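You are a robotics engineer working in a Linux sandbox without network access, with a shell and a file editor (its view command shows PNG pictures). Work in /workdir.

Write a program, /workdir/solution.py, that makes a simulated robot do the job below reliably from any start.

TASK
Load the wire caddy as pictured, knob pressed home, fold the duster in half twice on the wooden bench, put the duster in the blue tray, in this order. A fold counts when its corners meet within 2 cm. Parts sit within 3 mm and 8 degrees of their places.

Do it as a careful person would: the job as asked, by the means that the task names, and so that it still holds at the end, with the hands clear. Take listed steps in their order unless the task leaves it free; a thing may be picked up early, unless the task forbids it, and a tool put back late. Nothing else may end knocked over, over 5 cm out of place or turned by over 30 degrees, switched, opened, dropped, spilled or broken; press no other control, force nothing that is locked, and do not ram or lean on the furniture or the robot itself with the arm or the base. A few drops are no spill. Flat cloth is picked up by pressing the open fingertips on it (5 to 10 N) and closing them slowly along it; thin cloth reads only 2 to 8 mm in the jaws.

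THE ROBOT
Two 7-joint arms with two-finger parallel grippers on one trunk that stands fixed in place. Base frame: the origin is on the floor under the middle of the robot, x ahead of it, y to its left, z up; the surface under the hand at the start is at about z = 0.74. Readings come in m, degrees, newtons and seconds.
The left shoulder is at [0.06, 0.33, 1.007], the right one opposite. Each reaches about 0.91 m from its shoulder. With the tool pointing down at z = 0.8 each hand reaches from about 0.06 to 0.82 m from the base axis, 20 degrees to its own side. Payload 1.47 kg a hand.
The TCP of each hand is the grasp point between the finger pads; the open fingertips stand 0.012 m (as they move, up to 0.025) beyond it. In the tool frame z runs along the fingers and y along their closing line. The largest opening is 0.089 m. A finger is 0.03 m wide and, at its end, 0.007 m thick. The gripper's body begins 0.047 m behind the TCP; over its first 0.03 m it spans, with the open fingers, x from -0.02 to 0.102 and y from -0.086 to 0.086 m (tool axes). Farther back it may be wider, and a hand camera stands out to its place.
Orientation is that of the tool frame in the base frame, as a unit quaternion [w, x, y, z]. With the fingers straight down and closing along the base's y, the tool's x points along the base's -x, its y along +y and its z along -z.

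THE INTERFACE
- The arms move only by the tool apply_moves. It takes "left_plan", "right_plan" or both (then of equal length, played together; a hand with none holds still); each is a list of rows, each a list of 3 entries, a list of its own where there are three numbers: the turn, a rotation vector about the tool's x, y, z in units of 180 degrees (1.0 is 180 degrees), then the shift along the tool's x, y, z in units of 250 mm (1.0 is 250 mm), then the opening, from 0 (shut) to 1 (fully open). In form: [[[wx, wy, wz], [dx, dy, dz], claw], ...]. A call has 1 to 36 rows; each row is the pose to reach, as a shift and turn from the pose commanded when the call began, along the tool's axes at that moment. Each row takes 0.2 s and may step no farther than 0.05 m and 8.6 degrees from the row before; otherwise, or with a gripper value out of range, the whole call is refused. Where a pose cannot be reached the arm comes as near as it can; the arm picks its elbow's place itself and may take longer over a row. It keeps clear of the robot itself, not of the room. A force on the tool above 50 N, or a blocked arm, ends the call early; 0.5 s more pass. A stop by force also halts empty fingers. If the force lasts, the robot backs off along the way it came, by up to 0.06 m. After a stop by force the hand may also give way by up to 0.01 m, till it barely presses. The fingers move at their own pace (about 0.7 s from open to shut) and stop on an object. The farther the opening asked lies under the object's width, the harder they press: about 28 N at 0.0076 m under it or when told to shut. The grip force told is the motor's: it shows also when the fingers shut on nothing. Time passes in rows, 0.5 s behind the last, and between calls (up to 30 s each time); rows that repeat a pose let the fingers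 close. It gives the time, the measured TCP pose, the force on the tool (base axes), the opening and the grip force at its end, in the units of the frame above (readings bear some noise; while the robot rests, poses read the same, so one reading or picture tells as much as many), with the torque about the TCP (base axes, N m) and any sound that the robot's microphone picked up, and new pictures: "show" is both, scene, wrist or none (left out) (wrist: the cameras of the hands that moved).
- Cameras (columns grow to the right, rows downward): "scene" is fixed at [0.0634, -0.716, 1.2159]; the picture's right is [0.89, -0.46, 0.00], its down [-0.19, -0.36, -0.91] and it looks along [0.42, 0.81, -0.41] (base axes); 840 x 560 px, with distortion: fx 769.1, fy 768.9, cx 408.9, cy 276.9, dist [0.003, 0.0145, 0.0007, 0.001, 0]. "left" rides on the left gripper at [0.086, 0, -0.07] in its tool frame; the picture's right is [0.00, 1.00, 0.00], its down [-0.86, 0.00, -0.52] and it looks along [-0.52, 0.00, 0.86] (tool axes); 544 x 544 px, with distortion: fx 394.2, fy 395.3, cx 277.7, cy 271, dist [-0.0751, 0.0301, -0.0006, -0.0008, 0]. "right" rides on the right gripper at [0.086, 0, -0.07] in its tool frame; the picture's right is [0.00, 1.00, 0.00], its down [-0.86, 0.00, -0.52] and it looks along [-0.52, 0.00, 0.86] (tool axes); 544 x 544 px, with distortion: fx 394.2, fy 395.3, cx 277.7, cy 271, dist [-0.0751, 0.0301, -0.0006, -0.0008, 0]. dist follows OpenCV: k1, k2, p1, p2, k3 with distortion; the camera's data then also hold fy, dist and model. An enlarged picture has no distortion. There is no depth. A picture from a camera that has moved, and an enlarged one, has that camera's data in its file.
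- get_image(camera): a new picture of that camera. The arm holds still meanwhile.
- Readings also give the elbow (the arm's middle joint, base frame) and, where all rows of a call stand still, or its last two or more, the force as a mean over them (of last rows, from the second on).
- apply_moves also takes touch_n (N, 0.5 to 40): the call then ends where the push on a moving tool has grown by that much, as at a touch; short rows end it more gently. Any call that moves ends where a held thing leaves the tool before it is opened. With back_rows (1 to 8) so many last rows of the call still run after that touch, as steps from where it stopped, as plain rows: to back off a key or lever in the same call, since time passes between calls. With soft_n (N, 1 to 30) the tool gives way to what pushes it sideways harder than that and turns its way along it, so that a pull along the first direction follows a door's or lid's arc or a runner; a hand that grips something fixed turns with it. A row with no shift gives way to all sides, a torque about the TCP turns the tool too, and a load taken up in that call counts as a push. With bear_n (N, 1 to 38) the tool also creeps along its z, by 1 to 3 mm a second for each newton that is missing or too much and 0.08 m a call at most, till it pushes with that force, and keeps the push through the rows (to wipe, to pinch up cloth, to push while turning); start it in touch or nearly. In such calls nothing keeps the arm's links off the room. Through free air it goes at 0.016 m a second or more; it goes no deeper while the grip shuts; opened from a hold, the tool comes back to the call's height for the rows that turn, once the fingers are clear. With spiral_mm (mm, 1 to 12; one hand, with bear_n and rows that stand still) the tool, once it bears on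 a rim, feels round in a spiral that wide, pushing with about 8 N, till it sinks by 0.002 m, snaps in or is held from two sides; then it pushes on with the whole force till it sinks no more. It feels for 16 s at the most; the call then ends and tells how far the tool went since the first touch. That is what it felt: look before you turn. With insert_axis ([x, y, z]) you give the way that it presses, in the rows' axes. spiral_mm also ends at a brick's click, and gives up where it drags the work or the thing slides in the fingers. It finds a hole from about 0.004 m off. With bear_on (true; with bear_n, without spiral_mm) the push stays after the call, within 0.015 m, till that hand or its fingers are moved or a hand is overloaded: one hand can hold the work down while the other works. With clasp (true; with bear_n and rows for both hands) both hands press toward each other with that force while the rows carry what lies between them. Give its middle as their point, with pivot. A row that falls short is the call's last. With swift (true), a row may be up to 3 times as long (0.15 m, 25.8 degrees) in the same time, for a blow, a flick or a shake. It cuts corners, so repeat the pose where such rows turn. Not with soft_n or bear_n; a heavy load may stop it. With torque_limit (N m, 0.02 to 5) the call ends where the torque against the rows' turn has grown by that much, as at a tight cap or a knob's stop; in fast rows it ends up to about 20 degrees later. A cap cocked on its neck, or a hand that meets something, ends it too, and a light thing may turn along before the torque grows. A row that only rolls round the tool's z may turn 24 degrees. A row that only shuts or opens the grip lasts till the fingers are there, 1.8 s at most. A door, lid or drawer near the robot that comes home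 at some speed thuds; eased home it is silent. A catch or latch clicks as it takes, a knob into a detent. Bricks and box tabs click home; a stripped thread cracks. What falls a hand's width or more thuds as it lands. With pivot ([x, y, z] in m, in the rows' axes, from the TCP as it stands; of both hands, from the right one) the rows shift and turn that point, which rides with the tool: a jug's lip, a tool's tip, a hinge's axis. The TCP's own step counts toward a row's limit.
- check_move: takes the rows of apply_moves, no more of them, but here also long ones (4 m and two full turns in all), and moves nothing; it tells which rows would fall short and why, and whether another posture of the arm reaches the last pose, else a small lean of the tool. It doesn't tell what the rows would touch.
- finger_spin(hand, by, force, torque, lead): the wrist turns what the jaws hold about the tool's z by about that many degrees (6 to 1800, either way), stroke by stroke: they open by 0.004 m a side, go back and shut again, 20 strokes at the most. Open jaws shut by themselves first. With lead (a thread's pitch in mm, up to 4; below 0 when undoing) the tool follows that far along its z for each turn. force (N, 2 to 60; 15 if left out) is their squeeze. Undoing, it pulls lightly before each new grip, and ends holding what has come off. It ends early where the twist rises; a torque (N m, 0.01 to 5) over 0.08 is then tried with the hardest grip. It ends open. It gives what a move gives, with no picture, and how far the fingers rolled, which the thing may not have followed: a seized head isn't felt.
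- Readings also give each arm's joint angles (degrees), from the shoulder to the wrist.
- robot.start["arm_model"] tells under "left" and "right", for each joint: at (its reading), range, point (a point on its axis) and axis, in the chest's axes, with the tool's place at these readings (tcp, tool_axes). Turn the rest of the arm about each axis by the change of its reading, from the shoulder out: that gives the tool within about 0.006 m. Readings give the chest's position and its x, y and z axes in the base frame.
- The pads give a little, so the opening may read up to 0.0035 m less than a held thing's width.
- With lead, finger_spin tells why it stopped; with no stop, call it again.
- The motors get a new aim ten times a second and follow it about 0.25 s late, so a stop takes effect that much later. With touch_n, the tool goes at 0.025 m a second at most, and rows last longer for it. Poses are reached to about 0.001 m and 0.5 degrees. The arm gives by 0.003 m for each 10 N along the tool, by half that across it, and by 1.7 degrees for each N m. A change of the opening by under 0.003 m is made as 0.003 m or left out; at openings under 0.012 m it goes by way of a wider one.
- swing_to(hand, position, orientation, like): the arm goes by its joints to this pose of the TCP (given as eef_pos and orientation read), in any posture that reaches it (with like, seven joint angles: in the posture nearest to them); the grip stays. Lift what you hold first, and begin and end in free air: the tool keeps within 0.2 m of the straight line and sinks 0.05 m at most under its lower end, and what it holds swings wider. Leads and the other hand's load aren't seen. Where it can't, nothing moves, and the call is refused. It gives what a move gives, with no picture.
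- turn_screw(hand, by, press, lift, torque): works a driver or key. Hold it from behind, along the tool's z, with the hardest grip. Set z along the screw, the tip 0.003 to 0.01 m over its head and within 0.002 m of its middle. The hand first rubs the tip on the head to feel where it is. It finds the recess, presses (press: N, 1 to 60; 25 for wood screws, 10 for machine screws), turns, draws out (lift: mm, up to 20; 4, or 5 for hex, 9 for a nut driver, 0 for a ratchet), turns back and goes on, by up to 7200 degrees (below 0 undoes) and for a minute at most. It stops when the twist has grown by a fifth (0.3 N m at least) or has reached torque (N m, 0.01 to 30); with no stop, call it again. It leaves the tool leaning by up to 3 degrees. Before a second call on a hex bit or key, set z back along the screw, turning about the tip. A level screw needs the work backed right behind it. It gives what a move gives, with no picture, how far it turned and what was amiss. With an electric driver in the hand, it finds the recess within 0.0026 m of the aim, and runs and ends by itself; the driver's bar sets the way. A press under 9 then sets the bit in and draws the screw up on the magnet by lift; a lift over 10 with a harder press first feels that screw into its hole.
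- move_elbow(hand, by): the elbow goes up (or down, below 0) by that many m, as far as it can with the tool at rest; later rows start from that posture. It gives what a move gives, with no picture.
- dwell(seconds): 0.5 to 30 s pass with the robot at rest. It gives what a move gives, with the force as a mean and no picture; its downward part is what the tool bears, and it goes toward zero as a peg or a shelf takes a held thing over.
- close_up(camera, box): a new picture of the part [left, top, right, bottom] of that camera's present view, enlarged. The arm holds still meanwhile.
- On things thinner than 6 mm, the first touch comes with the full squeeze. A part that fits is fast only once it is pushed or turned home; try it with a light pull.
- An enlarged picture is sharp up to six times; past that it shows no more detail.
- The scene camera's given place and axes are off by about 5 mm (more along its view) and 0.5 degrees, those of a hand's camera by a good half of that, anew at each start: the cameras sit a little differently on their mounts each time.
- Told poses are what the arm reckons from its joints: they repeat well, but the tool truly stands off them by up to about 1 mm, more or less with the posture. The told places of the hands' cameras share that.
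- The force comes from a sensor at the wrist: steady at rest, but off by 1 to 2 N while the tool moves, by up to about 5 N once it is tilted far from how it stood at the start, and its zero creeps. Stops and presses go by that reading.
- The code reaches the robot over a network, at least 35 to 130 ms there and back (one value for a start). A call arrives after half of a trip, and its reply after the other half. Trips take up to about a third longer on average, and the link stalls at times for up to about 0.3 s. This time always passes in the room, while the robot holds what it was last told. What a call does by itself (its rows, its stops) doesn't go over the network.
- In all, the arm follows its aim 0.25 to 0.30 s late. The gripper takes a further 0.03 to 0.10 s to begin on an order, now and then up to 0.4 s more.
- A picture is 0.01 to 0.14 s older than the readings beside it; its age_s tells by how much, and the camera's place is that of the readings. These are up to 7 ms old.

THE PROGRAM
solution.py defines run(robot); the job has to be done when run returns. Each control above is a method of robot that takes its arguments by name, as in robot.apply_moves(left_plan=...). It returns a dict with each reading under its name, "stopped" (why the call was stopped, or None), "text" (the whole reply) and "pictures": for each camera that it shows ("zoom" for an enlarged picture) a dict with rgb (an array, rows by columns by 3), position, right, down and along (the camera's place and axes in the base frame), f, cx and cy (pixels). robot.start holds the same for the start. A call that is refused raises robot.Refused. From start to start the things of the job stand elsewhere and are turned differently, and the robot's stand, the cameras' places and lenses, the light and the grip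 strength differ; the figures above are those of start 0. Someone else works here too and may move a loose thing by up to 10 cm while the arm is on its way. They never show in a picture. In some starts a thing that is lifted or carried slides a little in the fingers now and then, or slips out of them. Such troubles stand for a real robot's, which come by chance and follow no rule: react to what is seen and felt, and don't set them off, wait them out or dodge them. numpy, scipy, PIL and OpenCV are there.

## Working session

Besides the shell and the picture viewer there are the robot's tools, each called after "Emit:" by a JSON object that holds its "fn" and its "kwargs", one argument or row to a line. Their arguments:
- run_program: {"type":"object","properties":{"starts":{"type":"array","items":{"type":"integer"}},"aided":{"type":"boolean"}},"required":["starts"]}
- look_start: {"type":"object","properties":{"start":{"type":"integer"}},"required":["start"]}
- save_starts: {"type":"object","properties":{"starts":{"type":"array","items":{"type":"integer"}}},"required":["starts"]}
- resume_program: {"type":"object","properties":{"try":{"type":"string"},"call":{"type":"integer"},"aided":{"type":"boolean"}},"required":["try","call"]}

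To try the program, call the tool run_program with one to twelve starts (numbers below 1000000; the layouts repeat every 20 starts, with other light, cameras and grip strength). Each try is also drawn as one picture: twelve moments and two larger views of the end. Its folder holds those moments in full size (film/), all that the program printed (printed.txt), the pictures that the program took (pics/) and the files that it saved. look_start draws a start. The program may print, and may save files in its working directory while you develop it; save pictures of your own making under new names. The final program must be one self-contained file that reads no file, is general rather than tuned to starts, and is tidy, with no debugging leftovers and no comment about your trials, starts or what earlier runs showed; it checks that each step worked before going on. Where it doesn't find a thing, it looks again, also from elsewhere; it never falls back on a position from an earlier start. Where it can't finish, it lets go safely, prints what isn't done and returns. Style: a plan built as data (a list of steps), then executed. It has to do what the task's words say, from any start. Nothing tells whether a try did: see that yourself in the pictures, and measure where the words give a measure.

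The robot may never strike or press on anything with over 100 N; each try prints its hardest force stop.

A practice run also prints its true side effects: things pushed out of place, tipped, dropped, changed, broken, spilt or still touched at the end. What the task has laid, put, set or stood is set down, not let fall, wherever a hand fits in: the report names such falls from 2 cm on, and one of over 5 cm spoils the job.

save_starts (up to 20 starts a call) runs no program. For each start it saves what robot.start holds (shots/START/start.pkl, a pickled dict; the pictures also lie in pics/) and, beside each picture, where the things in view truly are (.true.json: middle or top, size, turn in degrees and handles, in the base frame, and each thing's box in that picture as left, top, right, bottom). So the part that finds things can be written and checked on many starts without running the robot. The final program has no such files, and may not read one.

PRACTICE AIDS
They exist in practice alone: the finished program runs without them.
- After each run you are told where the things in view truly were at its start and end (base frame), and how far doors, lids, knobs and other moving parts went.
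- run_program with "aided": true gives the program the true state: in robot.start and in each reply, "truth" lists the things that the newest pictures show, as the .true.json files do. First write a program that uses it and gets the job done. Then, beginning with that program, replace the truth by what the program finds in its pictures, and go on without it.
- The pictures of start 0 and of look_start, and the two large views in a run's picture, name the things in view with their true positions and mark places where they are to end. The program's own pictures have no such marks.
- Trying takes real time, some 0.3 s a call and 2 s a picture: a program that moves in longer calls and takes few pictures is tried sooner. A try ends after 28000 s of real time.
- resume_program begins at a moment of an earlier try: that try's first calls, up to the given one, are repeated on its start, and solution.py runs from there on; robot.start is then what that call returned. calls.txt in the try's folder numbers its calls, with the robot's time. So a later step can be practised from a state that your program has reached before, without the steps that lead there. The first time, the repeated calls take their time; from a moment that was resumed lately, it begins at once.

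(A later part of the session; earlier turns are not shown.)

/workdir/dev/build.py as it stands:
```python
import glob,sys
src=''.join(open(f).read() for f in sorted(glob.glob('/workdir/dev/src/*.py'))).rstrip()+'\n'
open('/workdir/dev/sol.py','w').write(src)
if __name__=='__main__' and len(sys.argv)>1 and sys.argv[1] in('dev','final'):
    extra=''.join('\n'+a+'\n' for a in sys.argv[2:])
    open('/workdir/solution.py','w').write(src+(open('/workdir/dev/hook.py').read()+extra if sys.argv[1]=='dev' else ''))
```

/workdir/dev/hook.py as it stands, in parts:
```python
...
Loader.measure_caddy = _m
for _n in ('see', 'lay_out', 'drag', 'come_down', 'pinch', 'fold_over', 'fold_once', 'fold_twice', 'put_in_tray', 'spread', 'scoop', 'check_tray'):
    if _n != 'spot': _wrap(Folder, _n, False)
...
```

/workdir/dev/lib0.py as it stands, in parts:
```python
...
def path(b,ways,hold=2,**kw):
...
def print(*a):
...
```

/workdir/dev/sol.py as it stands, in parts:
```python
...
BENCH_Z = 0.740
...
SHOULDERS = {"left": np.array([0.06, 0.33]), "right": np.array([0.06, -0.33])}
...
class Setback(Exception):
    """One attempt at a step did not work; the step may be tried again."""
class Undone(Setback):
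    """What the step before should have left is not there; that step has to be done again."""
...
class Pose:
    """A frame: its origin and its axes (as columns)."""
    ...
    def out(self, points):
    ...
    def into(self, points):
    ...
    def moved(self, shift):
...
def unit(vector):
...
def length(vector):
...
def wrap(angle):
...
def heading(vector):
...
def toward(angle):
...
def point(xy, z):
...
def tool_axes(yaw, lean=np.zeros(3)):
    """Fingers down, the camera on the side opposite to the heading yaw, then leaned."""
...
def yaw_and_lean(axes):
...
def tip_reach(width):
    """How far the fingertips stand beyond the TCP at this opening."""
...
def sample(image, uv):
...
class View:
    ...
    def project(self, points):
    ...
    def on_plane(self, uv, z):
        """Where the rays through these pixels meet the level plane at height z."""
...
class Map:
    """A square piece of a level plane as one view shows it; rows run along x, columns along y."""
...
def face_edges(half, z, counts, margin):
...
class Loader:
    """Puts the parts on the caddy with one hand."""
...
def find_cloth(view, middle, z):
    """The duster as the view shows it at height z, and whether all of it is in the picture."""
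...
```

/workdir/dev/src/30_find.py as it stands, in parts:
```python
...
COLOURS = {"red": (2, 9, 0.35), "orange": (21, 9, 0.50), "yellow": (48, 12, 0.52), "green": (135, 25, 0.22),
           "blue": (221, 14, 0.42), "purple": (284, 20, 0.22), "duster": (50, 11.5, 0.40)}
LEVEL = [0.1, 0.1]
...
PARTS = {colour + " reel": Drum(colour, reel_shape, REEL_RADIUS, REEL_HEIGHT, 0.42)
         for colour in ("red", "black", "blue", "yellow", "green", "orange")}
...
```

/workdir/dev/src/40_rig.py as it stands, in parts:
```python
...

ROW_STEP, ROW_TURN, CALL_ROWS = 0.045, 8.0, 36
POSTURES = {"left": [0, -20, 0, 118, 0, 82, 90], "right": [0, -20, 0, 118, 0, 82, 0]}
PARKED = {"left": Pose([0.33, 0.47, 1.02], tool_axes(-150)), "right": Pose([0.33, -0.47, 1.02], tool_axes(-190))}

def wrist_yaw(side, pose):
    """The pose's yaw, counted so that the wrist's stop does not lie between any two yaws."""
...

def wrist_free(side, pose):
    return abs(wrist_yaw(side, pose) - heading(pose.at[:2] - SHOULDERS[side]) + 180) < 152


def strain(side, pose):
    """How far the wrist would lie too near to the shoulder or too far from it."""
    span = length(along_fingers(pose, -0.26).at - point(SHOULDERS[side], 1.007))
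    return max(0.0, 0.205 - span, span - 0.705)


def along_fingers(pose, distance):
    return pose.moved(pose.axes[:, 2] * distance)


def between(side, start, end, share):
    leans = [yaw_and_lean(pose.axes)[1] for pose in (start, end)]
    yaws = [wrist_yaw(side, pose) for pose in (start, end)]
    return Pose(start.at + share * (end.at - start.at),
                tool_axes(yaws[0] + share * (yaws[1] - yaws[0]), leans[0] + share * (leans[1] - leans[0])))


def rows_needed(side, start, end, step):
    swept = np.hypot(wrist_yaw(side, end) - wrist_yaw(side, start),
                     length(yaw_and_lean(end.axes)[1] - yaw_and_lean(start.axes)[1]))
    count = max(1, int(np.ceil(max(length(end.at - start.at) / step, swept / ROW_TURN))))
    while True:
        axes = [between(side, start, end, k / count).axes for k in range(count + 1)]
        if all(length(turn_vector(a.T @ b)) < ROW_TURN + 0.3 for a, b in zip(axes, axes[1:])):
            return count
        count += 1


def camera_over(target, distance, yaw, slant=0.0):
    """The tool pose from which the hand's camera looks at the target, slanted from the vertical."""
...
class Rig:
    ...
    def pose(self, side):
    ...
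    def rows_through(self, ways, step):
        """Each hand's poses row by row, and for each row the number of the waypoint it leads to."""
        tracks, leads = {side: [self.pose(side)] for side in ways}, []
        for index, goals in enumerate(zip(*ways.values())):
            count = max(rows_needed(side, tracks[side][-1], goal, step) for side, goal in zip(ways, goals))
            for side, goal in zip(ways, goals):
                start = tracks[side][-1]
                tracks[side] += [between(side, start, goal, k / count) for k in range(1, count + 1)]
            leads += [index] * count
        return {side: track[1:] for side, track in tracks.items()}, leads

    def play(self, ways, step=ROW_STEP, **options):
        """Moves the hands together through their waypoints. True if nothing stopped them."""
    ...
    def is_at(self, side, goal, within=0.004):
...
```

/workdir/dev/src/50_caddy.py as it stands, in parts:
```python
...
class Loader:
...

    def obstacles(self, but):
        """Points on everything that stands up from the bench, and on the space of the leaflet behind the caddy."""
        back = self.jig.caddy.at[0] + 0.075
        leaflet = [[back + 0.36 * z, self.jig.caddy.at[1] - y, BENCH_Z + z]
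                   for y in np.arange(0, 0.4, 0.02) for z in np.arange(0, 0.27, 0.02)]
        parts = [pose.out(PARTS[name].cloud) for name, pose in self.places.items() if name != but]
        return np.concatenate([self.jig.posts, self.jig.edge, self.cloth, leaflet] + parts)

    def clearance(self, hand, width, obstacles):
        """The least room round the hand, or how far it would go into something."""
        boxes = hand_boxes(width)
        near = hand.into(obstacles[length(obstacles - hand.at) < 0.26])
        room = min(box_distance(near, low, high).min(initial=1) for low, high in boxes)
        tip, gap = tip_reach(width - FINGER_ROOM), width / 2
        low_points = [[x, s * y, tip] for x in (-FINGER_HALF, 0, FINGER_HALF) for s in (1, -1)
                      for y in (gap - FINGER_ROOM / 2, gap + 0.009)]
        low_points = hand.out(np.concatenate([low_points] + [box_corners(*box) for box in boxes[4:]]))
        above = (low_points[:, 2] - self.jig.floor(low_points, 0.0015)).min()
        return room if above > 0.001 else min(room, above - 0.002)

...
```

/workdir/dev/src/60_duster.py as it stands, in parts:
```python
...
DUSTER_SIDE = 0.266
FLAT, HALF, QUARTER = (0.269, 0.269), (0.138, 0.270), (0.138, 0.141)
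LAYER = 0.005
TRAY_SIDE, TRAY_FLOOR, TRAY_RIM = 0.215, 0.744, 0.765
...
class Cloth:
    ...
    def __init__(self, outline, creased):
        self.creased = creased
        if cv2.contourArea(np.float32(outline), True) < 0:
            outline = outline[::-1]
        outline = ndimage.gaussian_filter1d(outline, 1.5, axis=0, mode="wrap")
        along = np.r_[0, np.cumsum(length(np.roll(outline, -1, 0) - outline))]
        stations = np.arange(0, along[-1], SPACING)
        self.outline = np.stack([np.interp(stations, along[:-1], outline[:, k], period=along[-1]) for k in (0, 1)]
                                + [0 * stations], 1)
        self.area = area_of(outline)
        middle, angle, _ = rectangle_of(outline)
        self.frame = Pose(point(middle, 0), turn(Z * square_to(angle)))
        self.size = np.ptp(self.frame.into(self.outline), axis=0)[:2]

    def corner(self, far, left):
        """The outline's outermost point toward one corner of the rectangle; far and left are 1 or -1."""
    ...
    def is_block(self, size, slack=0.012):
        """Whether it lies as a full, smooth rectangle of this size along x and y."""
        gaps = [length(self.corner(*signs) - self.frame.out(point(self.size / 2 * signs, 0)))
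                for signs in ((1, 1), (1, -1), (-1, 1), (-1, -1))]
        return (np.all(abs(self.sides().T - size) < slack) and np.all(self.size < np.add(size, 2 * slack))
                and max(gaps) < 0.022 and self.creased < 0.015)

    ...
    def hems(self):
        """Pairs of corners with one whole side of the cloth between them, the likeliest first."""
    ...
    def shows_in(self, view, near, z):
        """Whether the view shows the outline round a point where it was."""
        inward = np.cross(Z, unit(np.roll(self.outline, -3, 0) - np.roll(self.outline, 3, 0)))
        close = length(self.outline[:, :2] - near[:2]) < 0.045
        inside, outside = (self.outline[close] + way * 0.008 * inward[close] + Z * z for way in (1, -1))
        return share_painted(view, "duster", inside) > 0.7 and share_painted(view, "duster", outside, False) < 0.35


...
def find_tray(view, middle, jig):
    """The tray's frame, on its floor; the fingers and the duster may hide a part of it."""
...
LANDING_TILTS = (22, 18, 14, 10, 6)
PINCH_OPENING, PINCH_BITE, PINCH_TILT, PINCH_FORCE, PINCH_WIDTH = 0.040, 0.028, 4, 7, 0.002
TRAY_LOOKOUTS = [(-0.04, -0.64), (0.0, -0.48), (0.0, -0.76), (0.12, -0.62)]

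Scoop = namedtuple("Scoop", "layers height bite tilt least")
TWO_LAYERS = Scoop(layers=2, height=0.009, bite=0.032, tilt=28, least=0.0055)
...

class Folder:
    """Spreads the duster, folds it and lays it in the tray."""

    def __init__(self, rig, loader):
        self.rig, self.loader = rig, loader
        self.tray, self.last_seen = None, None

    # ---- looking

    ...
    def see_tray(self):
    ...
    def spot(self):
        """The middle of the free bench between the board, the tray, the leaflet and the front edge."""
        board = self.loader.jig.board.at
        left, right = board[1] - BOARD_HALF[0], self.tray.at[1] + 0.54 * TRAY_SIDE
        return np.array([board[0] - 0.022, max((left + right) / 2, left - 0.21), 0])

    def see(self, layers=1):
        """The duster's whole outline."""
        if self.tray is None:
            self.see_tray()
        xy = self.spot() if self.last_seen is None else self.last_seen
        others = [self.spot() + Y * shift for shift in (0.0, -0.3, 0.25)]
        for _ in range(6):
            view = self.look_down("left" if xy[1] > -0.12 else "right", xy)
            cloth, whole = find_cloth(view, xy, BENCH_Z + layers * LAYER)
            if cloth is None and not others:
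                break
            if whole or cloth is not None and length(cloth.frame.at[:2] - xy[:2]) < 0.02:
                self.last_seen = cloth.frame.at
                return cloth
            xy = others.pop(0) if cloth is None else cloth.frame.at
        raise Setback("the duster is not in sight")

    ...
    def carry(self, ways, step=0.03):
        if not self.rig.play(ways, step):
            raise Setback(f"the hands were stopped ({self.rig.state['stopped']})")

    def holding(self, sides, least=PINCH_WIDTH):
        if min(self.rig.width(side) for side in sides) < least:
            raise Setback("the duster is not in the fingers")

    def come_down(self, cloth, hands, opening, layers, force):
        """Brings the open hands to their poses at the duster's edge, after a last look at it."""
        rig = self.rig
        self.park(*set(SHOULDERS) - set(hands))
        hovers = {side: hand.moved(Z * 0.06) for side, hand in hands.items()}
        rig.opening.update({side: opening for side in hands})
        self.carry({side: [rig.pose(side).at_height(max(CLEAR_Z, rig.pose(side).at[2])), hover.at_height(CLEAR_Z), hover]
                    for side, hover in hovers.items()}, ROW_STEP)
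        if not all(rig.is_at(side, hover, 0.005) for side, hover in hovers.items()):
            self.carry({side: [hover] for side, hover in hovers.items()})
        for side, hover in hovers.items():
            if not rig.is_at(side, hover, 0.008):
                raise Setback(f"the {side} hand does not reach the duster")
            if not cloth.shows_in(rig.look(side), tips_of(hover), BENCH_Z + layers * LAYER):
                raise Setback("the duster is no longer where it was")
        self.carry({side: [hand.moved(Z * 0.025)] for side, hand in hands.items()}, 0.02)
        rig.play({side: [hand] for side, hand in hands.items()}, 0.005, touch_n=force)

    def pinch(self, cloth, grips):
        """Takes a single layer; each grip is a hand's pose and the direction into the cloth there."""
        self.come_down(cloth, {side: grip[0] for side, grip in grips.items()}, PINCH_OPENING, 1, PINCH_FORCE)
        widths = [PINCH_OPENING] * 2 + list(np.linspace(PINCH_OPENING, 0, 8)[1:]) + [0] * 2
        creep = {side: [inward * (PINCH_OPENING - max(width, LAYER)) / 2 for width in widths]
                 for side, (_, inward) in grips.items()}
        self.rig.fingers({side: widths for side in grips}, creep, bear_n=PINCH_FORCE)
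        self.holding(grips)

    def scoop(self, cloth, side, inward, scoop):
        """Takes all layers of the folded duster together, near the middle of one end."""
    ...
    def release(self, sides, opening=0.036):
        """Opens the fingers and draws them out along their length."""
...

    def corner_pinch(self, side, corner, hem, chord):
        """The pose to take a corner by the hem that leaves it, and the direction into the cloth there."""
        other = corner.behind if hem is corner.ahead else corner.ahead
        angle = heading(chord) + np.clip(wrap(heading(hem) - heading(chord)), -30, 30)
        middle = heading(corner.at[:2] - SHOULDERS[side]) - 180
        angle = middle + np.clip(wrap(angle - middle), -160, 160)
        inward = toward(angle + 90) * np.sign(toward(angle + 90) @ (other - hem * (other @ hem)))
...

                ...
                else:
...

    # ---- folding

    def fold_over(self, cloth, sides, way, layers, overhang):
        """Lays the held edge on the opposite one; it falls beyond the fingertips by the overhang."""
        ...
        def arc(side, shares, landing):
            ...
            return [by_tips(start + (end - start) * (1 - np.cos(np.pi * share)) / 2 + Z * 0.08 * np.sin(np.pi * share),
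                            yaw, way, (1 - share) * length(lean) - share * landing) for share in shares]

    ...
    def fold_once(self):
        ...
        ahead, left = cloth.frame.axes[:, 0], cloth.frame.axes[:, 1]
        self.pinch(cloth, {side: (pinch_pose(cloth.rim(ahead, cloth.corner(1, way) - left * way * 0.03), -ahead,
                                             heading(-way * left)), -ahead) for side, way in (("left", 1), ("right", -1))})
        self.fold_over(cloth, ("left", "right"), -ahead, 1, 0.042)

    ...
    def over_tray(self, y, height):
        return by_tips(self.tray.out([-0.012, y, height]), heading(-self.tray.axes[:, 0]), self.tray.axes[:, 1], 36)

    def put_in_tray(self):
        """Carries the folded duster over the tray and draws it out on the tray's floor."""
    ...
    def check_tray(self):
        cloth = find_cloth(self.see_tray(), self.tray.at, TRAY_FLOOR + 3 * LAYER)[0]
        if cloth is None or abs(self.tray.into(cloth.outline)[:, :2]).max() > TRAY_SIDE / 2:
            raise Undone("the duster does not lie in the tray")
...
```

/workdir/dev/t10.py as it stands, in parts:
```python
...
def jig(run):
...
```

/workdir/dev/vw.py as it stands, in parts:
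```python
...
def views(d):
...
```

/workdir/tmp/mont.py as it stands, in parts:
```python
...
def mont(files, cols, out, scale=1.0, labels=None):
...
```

```bash
cd /workdir/dev && python3 - <<'E'
p='src/30_find.py'; s=open(p).read()
s=s.replace('"duster": (50, 11.5, 0.40)','"duster": (53, 14.5, 0.40)')
open(p,'w').write(s)

p='src/40_rig.py'; s=open(p).read()
a=s.index('def strain('); b=s.index('def between(')
s=s[:a]+'''def along_fingers(pose, distance):
    return pose.moved(pose.axes[:, 2] * distance)


def wrist_span(side, pose):
    """From the shoulder to the wrist's middle, which stands off the tool's axis toward the shoulder."""
    shoulder = along_fingers(pose, -0.247).into(point(SHOULDERS[side], SHOULDER_Z))
    return np.hypot(shoulder[2], length(shoulder[:2]) - 0.076)


def strain(side, pose):
    """How far the wrist would lie too near to the shoulder or too far from it."""
    span = wrist_span(side, pose)
    return max(0.0, 0.135 - span, span - (ARM_LENGTH - 0.010))


def in_reach(side, pose):
    """The pose, drawn level toward the shoulder as far as the arm's length demands."""
    excess = max(0.0, wrist_span(side, pose) - (ARM_LENGTH - 0.005))
    return pose.moved(1.05 * excess * unit(point(SHOULDERS[side] - pose.at[:2], 0)))


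'''+s[b:]
s=s.replace('''ROW_STEP, ROW_TURN, CALL_ROWS = 0.045, 8.0, 36
''','''ROW_STEP, ROW_TURN, CALL_ROWS = 0.045, 8.0, 36
SHOULDER_Z, ARM_LENGTH = 1.007, 0.648
''')
s=s.replace('''        for index, goals in enumerate(zip(*ways.values())):
''','''        for index, goals in enumerate(zip(*([in_reach(side, goal) for goal in way] for side, way in ways.items()))):
''')
open(p,'w').write(s)

p='src/50_caddy.py'; s=open(p).read()
a=s.index('    def obstacles(self'); b=s.index('    def clearance(self')
s=s[:a]+'''    def fixtures(self, but=None):
        """Points on the rigid things that stand up from the bench, and on the space of the leaflet behind them."""
        back = self.jig.caddy.at[0] + 0.06
        leaflet = [[back + 0.36 * z, self.jig.caddy.at[1] - y, BENCH_Z + z]
                   for y in np.arange(0, 0.5, 0.02) for z in np.arange(0, 0.27, 0.02)]
        parts = [pose.out(PARTS[name].cloud) for name, pose in self.places.items() if name != but]
        return np.concatenate([self.jig.posts, self.jig.edge, leaflet] + parts)

    def obstacles(self, but):
        return np.concatenate([self.fixtures(but), self.cloth])

'''+s[b:]
open(p,'w').write(s)

p='src/60_duster.py'; s=open(p).read()
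s=s.replace('''        inside, outside = (self.outline[close] + way * 0.008 * inward[close] + Z * z for way in (1, -1))
''','''        margin = 0.008 if self.smooth else 0.016
        inside, outside = (self.outline[close] + way * margin * inward[close] + Z * z for way in (1, -1))
''')
s=s.replace("        self.creased = creased\n","        self.creased, self.smooth = creased, creased < 0.015\n")
s=s.replace("and max(gaps) < 0.022 and self.creased < 0.015)","and max(gaps) < 0.022 and self.smooth)")
a=s.index('Scoop = namedtuple'); b=s.index('class Folder')
s=s[:a]+'''Grip = namedtuple("Grip", "hand inward inset")
Scoop = namedtuple("Scoop", "layers height bite tilt least")
TWO_LAYERS = Scoop(layers=2, height=0.009, bite=0.032, tilt=28, least=0.0055)
FOUR_LAYERS = Scoop(layers=3, height=0.016, bite=0.044, tilt=42, least=0.0078)


def pointing(direction, tilt):
    """The lean that tilts the fingers toward a level direction."""
    return np.cross(direction, Z) * tilt


def by_tips(tips, yaw, lean=np.zeros(3), width=0.008):
    """The hand's pose with its fingertips at a point."""
    return along_fingers(Pose(tips, tool_axes(yaw, lean)), -tip_reach(width))


def tips_of(hand):
    return along_fingers(hand, tip_reach(0.008)).at


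def pinch_pose(side, edge, inward, yaw):
    """The inner finger over the cloth, the outer one just beyond its edge; leaned sideways if that is far to reach."""
    tips = point(edge + inward * (PINCH_BITE - PINCH_OPENING / 2), BENCH_Z + LAYER + 0.002)
    hands = [by_tips(tips, yaw, pointing(inward, PINCH_TILT) + inward * sideways, PINCH_OPENING)
             for sideways in (0, 3, -3, 6, -6, 9, -9)]
    return min(hands, key=lambda hand: strain(side, hand.moved(Z * PINCH_HOVER)))


def scoop_stages(edge, inward, yaw, scoop):
    """Poses and openings by which one finger pins a stack while the other slides under its edge."""
    for width in np.linspace(scoop.bite + 0.010, scoop.height / np.sin(np.radians(scoop.tilt)) - 0.007, 11):
        tilt = np.arcsin(scoop.height / (width + 0.007))
        tips = point(edge + inward * (scoop.bite - width / 2 * np.cos(tilt)), BENCH_Z + scoop.height - width / 2 * np.sin(tilt))
        yield by_tips(tips, yaw, pointing(inward, np.degrees(tilt)), width), width


'''+s[b:]
s=s.replace("PINCH_OPENING, PINCH_BITE, PINCH_TILT, PINCH_FORCE, PINCH_WIDTH = 0.040, 0.028, 4, 7, 0.002\n",
"PINCH_HOVER, PINCH_OPENING, PINCH_BITE, PINCH_WIDTH = 0.06, 0.040, 0.028, 0.002\nPINCH_TILT, PINCH_FORCE = 4, 7\n")
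s=s.replace('''        return np.array([board[0] - 0.022, max((left + right) / 2, left - 0.21), 0])
''','''        spot = np.array([board[0] - 0.022, max((left + right) / 2, left - 0.21), 0])
        farthest = by_tips(spot + [0.145, -0.105, BENCH_Z + PINCH_HOVER], 90)
        return spot - X * min(strain("right", farthest), 0.016)
''')
s=s.replace('''        if not self.rig.play(ways, step):
            raise Setback(f"the hands were stopped ({self.rig.state['stopped']})")
''','''        if not self.rig.play(ways, step):
            raise Setback(f"the hands were stopped ({self.rig.state['stopped']})")
        for side, way in ways.items():
            if not self.rig.is_at(side, way[-1], 0.025):
                raise Setback(f"the {side} hand does not reach {np.round(way[-1].at, 2)}")
''')
s=s.replace("hand.moved(Z * 0.06) for side, hand in hands","hand.moved(Z * PINCH_HOVER) for side, hand in hands")
s=s.replace('''        """Takes a single layer; each grip is a hand's pose and the direction into the cloth there."""
        self.come_down(cloth, {side: grip[0] for side''','''        """Takes a single layer: the outer finger sweeps it against the inner one, which keeps its place."""
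        self.come_down(cloth, {side: grip.hand for side''')
s=s.replace('''        creep = {side: [inward * (PINCH_OPENING - max(width, LAYER)) / 2 for width in widths]
                 for side, (_, inward) in grips.items()}''','''        creep = {side: [grip.inward * (PINCH_OPENING - max(width, LAYER)) / 2 for width in widths]
                 for side, grip in grips.items()}''')
a=s.index('    def corner_pinch('); b=s.index('    # ---- folding\n\n    def fold_over')
s=s[:a]+'''    def has_room(self, side, hand, width=PINCH_OPENING):
        rim = np.concatenate(face_edges([TRAY_SIDE / 2] * 2, TRAY_RIM - TRAY_FLOOR, (40, 40), 0))[:, 0]
        obstacles = np.concatenate([self.loader.fixtures(), self.tray.out(rim)])
        return (strain(side, hand.moved(Z * PINCH_HOVER)) < 0.004 and wrist_free(side, hand, 165)
                and self.loader.clearance(hand.moved(Z * 0.003), width, obstacles) > 0)

    def corner_grip(self, side, corner, hem, chord):
        """A grip on a corner by the hem that leaves it, or None if the hand has no room there."""
        other = corner.behind if hem is corner.ahead else corner.ahead
        middle = heading(corner.at[:2] - SHOULDERS[side]) - 180
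        for inset, swing in ((0.024, 30), (0.030, 15), (0.036, 10)):
            yaw = heading(chord) + np.clip(wrap(heading(hem) - heading(chord)), -swing, swing)
            yaw = middle + np.clip(wrap(yaw - middle), -160, 160)
            inward = toward(yaw + 90) * np.sign(toward(yaw + 90) @ (other - hem * (other @ hem)))
            hand = pinch_pose(side, corner.at + hem * inset, inward, yaw)
            if self.has_room(side, hand):
                return Grip(hand, inward, inset)
        return None

    def lay_out(self, cloth, grips):
        """Lifts the duster by two corners till it hangs free, and draws it out flat on the bench."""
        self.pinch(cloth, grips)
        spot, hang = self.spot(), 0.230

        def stretched(x, height):
            return {side: by_tips(spot + [x, way * (0.128 - grips[side].inset), BENCH_Z + height], -180 + way * 90)
                    for side, way in (("left", 1), ("right", -1))}

        near = -0.121
        lifted = {side: self.rig.pose(side).moved(Z * 0.08) for side in grips}
        stages = [lifted, stretched(-0.02, hang + 0.045), stretched(near, hang + 0.02)]
        self.carry({side: [stage[side] for stage in stages] for side in grips})
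        self.holding(grips)
        stages = [stretched(near, hang), stretched(near + hang - 0.02, 0.03), stretched(near + hang, 0.012)]
        self.carry({side: [stage[side] for stage in stages] for side in grips}, 0.016)
        self.last_seen = spot
        self.release(grips)

    def drag(self, cloth, corner, goal):
        """Draws the duster along the bench by one corner, with whichever hand can take it."""
        for side in sorted(SHOULDERS, key=lambda side: length(corner.at[:2] - SHOULDERS[side])):
            for hem in (corner.ahead, corner.behind):
                grip = self.corner_grip(side, corner, hem, hem)
                if grip is not None:
                    self.pinch(cloth, {side: grip})
                    start = self.rig.pose(side)
                    end = start.moved((goal - corner.at) * [1, 1, 0])
                    self.carry({side: [start.moved(Z * 0.012), end.moved(Z * 0.012), end.moved(Z * 0.004)]}, 0.02)
                    self.last_seen = self.spot()
                    self.release([side])
                    return True
        return False

    def spread(self):
        """Gets the duster to lie flat."""
        for _ in range(6):
            cloth = self.see()
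            if cloth.is_block(FLAT):
                return
            for _, first, second in cloth.hems()[:1]:
                ends = sorted([(first, first.ahead, second.at - first.at), (second, second.behind, first.at - second.at)],
                              key=lambda end: end[0].at[1])
                grips = {side: self.corner_grip(side, *end) for side, end in zip(("right", "left"), ends)}
                if all(grips.values()):
                    self.lay_out(cloth, grips)
                else:
                    self.drag(cloth, ends[0][0], self.spot() + [0.08, -0.14, 0])
        raise Setback("the duster does not lie flat")

'''+s[b:]
s=s.replace('''                            yaw, way, (1 - share) * length(lean) - share * landing) for share in shares]''','''                            yaw, (1 - share) * lean - share * pointing(way, landing)) for share in shares]''')
s=s.replace('''        self.pinch(cloth, {side: (pinch_pose(cloth.rim(ahead, cloth.corner(1, way) - left * way * 0.03), -ahead,
                                             heading(-way * left)), -ahead) for side, way in (("left", 1), ("right", -1))})
''','''        self.pinch(cloth, {side: Grip(pinch_pose(side, cloth.rim(ahead, cloth.corner(1, way) - left * way * 0.03), -ahead,
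                                                 heading(-way * left)), -ahead, 0.03)
                           for side, way in (("left", 1), ("right", -1))})
''')
s=s.replace("heading(-self.tray.axes[:, 0]), self.tray.axes[:, 1], 36)","heading(-self.tray.axes[:, 0]),\n                       pointing(self.tray.axes[:, 1], 36))")
s=s.replace('''        self.see_tray()
        self.scoop(cloth, "right"''','''        self.see_tray()
        if self.overlap(cloth).all():
            return
        if self.overlap(cloth).any():
            raise Undone("the duster lies on the tray's rim")
        self.scoop(cloth, "right"''')
s=s.replace('''    def put_in_tray(self):''','''    def overlap(self, cloth):
        """Which points of the duster's outline lie within the tray's rim."""
        return abs(self.tray.into(cloth.outline)[:, :2]).max(1) < TRAY_SIDE / 2

    def put_in_tray(self):''')
s=s.replace('''        if cloth is None or abs(self.tray.into(cloth.outline)[:, :2]).max() > TRAY_SIDE / 2:''','''        if cloth is None or not self.overlap(cloth).all():''')
open(p,'w').write(s)
p='src/40_rig.py'; s=open(p).read()
s=s.replace('''def wrist_free(side, pose):
    return abs(wrist_yaw(side, pose) - heading(pose.at[:2] - SHOULDERS[side]) + 180) < 152''','''def wrist_free(side, pose, limit=152):
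    return abs(wrist_yaw(side, pose) - heading(pose.at[:2] - SHOULDERS[side]) + 180) < limit''')
open(p,'w').write(s)
E
grep -E "is_block|check_tray|TRUE|STEP" /workdir/runs/014_start46/log.txt | tail -22 | cut -c1-200;  grep -E "is_block|TRUE" /workdir/runs/014_start41/log.txt | tail -6 | cut -c1-200; grep -E "is_block|TRUE" /workdir/runs/014_start50/log.txt | tail -6 | cut -c1-200
```

```text
 410.7   V56 left TRUE [[299, 67, 829], [287, -13, 743], [282, -7, 752], [285, 59, 823]] 0.26 0.834
 416.8 === STEP duster in the tray real 1037
 418.6   V57 left TRUE [[292, 1, 763], [287, -13, 743], [282, -7, 749], [284, -14, 762]] 0.26 0.774
 418.6 is_block Cloth (350.8 52.9 0.0 h0.0 l0.0,0.0) size [136. 141.] sides [134. 135. 135. 139.] area 0.0183 cr 0.011 [0.138 0.141] -> True
 424.0   V58 right TRUE [[292, 1, 763], [287, -13, 743], [282, -7, 749], [284, -14, 762]] 0.26 0.774
 427.8   V59 right TRUE [[292, 1, 763], [287, -13, 743], [282, -7, 749], [284, -14, 762]] 0.26 0.774
 439.0   V60 right TRUE [[329, -138, 921], [340, -161, 882], [320, -154, 907], [321, -150, 925]] 0.14 0.925
 448.6 === STEP duster seen folded in the tray, hands clear real 1169
 450.4   V61 right TRUE [[319, -237, 767], [318, -247, 748], [315, -249, 754], [316, -252, 764]] 0.26 0.774
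 450.4 is_block Cloth (384.4 -184.9 0.0 h-2.1 l0.0,0.0) size [132. 138.] sides [131. 131. 129. 137.] area 0.0174 cr 0.000 [0.138 0.141] -> False
 450.4 !! check_tray SETBACK the duster has not stayed folded
 450.4 === STEP duster in the tray real 1174
 450.4   V62 right TRUE [[319, -237, 767], [318, -247, 748], [315, -249, 754], [316, -252, 764]] 0.26 0.774
 450.4 is_block Cloth (384.3 -185.9 0.0 h-2.5 l0.0,0.0) size [133. 139.] sides [132. 132. 131. 138.] area 0.0177 cr 0.000 [0.138 0.141] -> True
 450.4   V63 right TRUE [[319, -237, 767], [318, -247, 748], [315, -249, 754], [316, -252, 764]] 0.26 0.774
 455.2   V64 right TRUE [[319, -237, 767], [318, -247, 748], [315, -249, 754], [316, -252, 764]] 0.26 0.774
 465.8   V65 right TRUE [[324, -139, 921], [337, -161, 883], [323, -157, 911], [320, -155, 923]] 0.13 0.926
 467.6   V66 right TRUE [[332, -103, 920], [345, -125, 883], [331, -120, 911], [328, -118, 923]] 0.12 0.925
 477.2 === STEP duster seen folded in the tray, hands clear real 1318
 479.0   V67 right TRUE [[321, -200, 767], [321, -209, 747], [320, -213, 753], [320, -216, 763]] 0.27 0.776
 479.0 is_block Cloth (390.5 -150.4 0.0 h-3.6 l0.0,0.0) size [133. 139.] sides [131. 132. 130. 138.] area 0.0175 cr 0.000 [0.138 0.141] -> True
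 482.7 check_tray -> None
 455.6 is_block Cloth (351.6 -54.2 0.0 h1.5 l0.0,0.0) size [136. 142.] sides [134. 135. 135. 141.] area 0.0185 cr 0.000 [0.138 0.141] -> True
 460.6   V54 right TRUE [[291, -111, 761], [291, -118, 743], [286, -116, 749], [289, -124, 758]] 0.27 0.772
 464.9   V55 right TRUE [[291, -111, 761], [291, -118, 743], [286, -116, 749], [289, -124, 758]] 0.27 0.772
 477.1   V56 right TRUE [[342, -242, 927], [358, -269, 888], [345, -271, 899], [337, -258, 929]] 0.14 0.929
 489.3   V57 right TRUE [[337, -347, 765], [338, -355, 747], [337, -359, 752], [336, -362, 761]] 0.26 0.774
 489.3 is_block Cloth (400.7 -291.0 0.0 h1.1 l0.0,0.0) size [133. 138.] sides [132. 131. 130. 138.] area 0.0175 cr 0.000 [0.138 0.141] -> True
 400.0 is_block Cloth (352.0 1.3 0.0 h-0.3 l0.0,0.0) size [139. 145.] sides [136. 138. 135. 145.] area 0.0193 cr 0.009 [0.138 0.141] -> True
 405.1   V52 right TRUE [[286, -42, 761], [294, -69, 743], [287, -65, 748], [287, -67, 758]] 0.28 0.788
 408.9   V53 right TRUE [[286, -42, 761], [294, -69, 743], [287, -65, 748], [287, -67, 758]] 0.28 0.788
 422.3   V54 right TRUE [[318, -195, 913], [343, -222, 887], [326, -224, 904], [318, -207, 927]] 0.12 0.927
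 434.2   V55 right TRUE [[316, -289, 764], [326, -315, 747], [321, -314, 752], [319, -315, 763]] 0.28 0.78
 434.2 is_block Cloth (383.9 -247.0 0.0 h0.0 l0.0,0.0) size [137. 140.] sides [133. 133. 133. 139.] area 0.0182 cr 0.000 [0.138 0.141] -> True
```

```bash
cd /workdir/dev && cat > t14.py <<'E'
from t10 import *
ims=[];labs=[]
for run,ns in (('014_start50',(48,51,55)),('014_start41',(50,53,57)),('014_start46',(54,57,61)),('015_start22',(1,4,7))):
    V=views(run)
    for n in ns:
        if n not in V.ns: continue
        v=V[n]; T=[t for t in v.truth if t['name']=='duster'][0]; c=np.array(T['own_corners'])
        cl=find_cloth(v,c.mean(0),.755)[0]
        P=Map(v,cl.frame.at,0.15 if cl.area>0.03 else 0.09,0.755,0.0007 if cl.area>0.03 else 0.00042)
        im=np.uint8(np.clip(sample(v.rgb,P.uv)[...,::-1],0,255)).copy()
        for p in c:
            q=v.on_plane(v.project(p),0.755); cv2.circle(im,tuple(np.int32((q[:2]-P.origin)/P.cell)[::-1].tolist()),2,(0,0,255),-1)
        ims.append(np.ascontiguousarray(im[::-1,::-1][:428,:428])); labs.append(f'{run[-2:]} V{n}')
mont(ims,4,'/workdir/tmp/a.png',1,labs)
E
python3 t14.py
```

```text
(no output)
```

View /workdir/tmp/a.png

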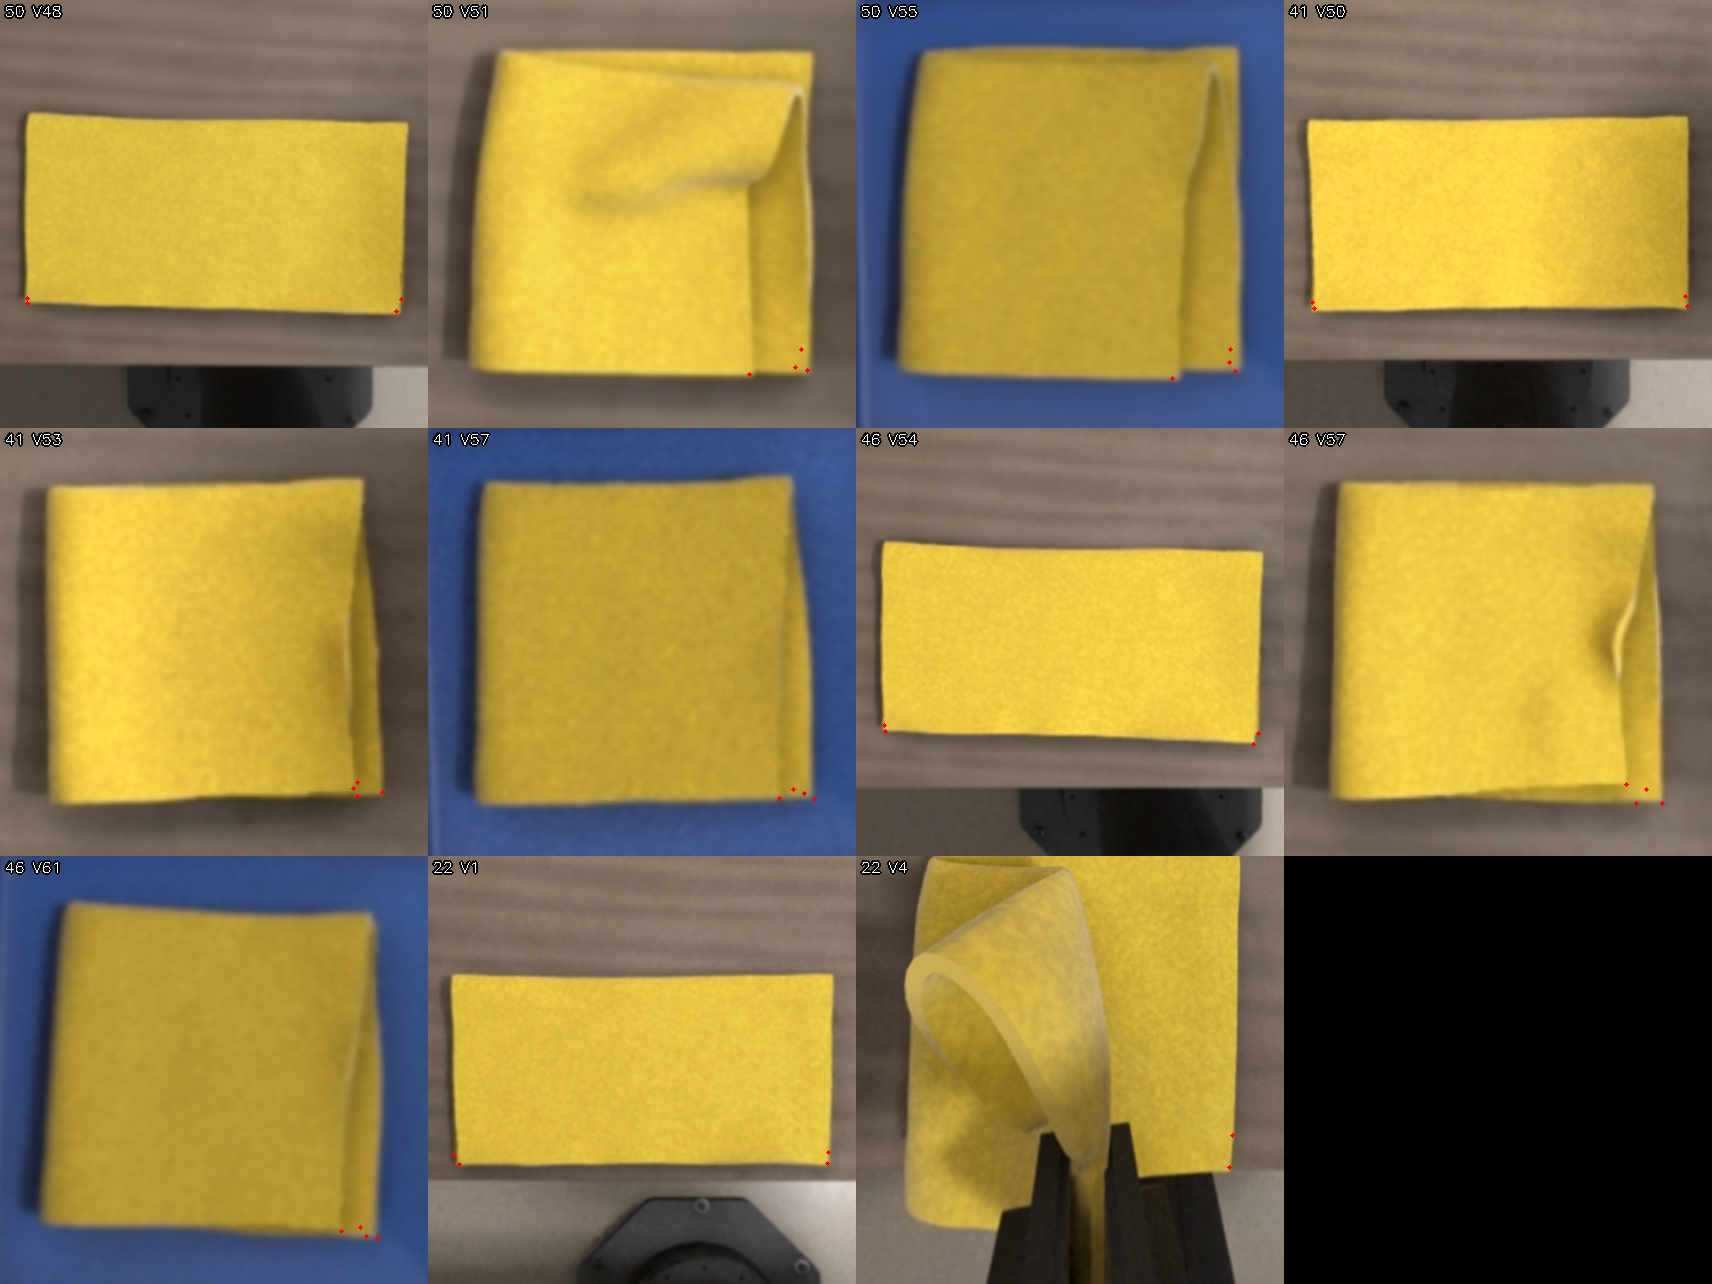

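```bash
cd /workdir/dev && sed -i 's/FLAT, HALF, QUARTER = (0.269, 0.269), (0.138, 0.270), (0.138, 0.141)/FLAT, HALF, QUARTER = (0.269, 0.269), (0.138, 0.270), (0.135, 0.137)/' src/60_duster.py && sed -i "s/for _n in ('see', 'lay_out',/for _n in ('corner_grip', 'see', 'lay_out',/" hook.py && python3 build.py dev && python3 -c "
import sys; sys.path.insert(0,'/workdir'); import solution" && cat > t14.py <<'E'
from t10 import *
for run,n in (('014_start47',34),('014_start41',39),('014_start44',34),('014_start50',37),('014_start46',43)):
    V=views(run); J=jig(run)
    n=[k for k in V.ns if V[k].meta['side']=='right'][0]
    L=Loader(None); L.jig=J; F=Folder(None,L); F.tray=find_tray(V[n],J.board.at[:2]+TRAY_LOOKOUTS[0],J)
    cloth=find_cloth(V[n+1],F.spot(),.745)[0]
    print(run,F.spot(),J.board.at)
    for f,first,second in cloth.hems()[:2]:
        ends = sorted([(first, first.ahead, second.at - first.at), (second, second.behind, first.at - second.at)],key=lambda end: end[0].at[1])
        for side,end in zip(('right','left'),ends):
            g=F.corner_grip(side,*end); print('  %.1f'%f,side,np.round(end[0].at*1000),g and (np.round(g.hand.at*1000),np.round(yaw_and_lean(g.hand.axes)[0]),np.round(yaw_and_lean(g.hand.axes)[1]),g.inset))
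E
python3 t14.py
```

```text
014_start47 [0.5519  0.10905 0.     ] [0.5899 0.446  0.7504]
  4.9 right [707.  70.   0.] None
  4.9 left [631. 301.   0.] (array([644., 279., 771.]), np.float64(-45.0), array([-3.,  3.,  0.]), 0.024)
014_start41 [0.41740016 0.01406674 0.        ] [0.43940016 0.34501674 0.7498    ]
  3.9 right [553. -31.   0.] (array([557.,  -8., 771.]), np.float64(77.0), array([ 1.,  4., -0.]), 0.024)
  3.9 left [481. 201.   0.] (array([498., 177., 771.]), np.float64(-58.0), array([-2.,  3.,  0.]), 0.03)
014_start44 [0.46740016 0.01503326 0.        ] [0.48940016 0.34598326 0.7499    ]
  4.0 right [602. -29.   0.] (array([607.,  -7., 771.]), np.float64(77.0), array([ 1.,  4., -0.]), 0.024)
  4.0 left [531. 203.   0.] (array([548., 179., 771.]), np.float64(-58.0), array([-2.,  3.,  0.]), 0.03)
  7.4 right [458. -31.   0.] (array([457.,  -7., 771.]), np.float64(103.0), array([ 1., -4.,  0.]), 0.024)
  7.4 left [531. 203.   0.] (array([515., 179., 771.]), np.float64(-122.0), array([-2., -3.,  0.]), 0.03)
014_start50 [0.41850064 0.06101652 0.        ] [0.44050064 0.39496652 0.7513    ]
  3.3 right [549.  46.   0.] (array([553.,  70., 771.]), np.float64(75.0), array([ 1.,  4., -0.]), 0.024)
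  3.3 left [485. 282.   0.] None
014_start46 [0.41750016 0.11796674 0.        ] [0.43950016 0.44591674 0.7501    ]
  4.5 right [555.  69.   0.] (array([560.,  92., 771.]), np.float64(77.0), array([ 1.,  4., -0.]), 0.024)
  4.5 left [482. 301.   0.] (array([495., 280., 771.]), np.float64(-43.0), array([-3.,  3.,  0.]), 0.024)
  7.8 right [410.  67.   0.] (array([409.,  91., 771.]), np.float64(103.0), array([ 1., -4.,  0.]), 0.024)
  7.8 left [482. 301.   0.] (array([465., 278., 771.]), np.float64(-122.0), array([-2., -3.,  0.]), 0.03)
```

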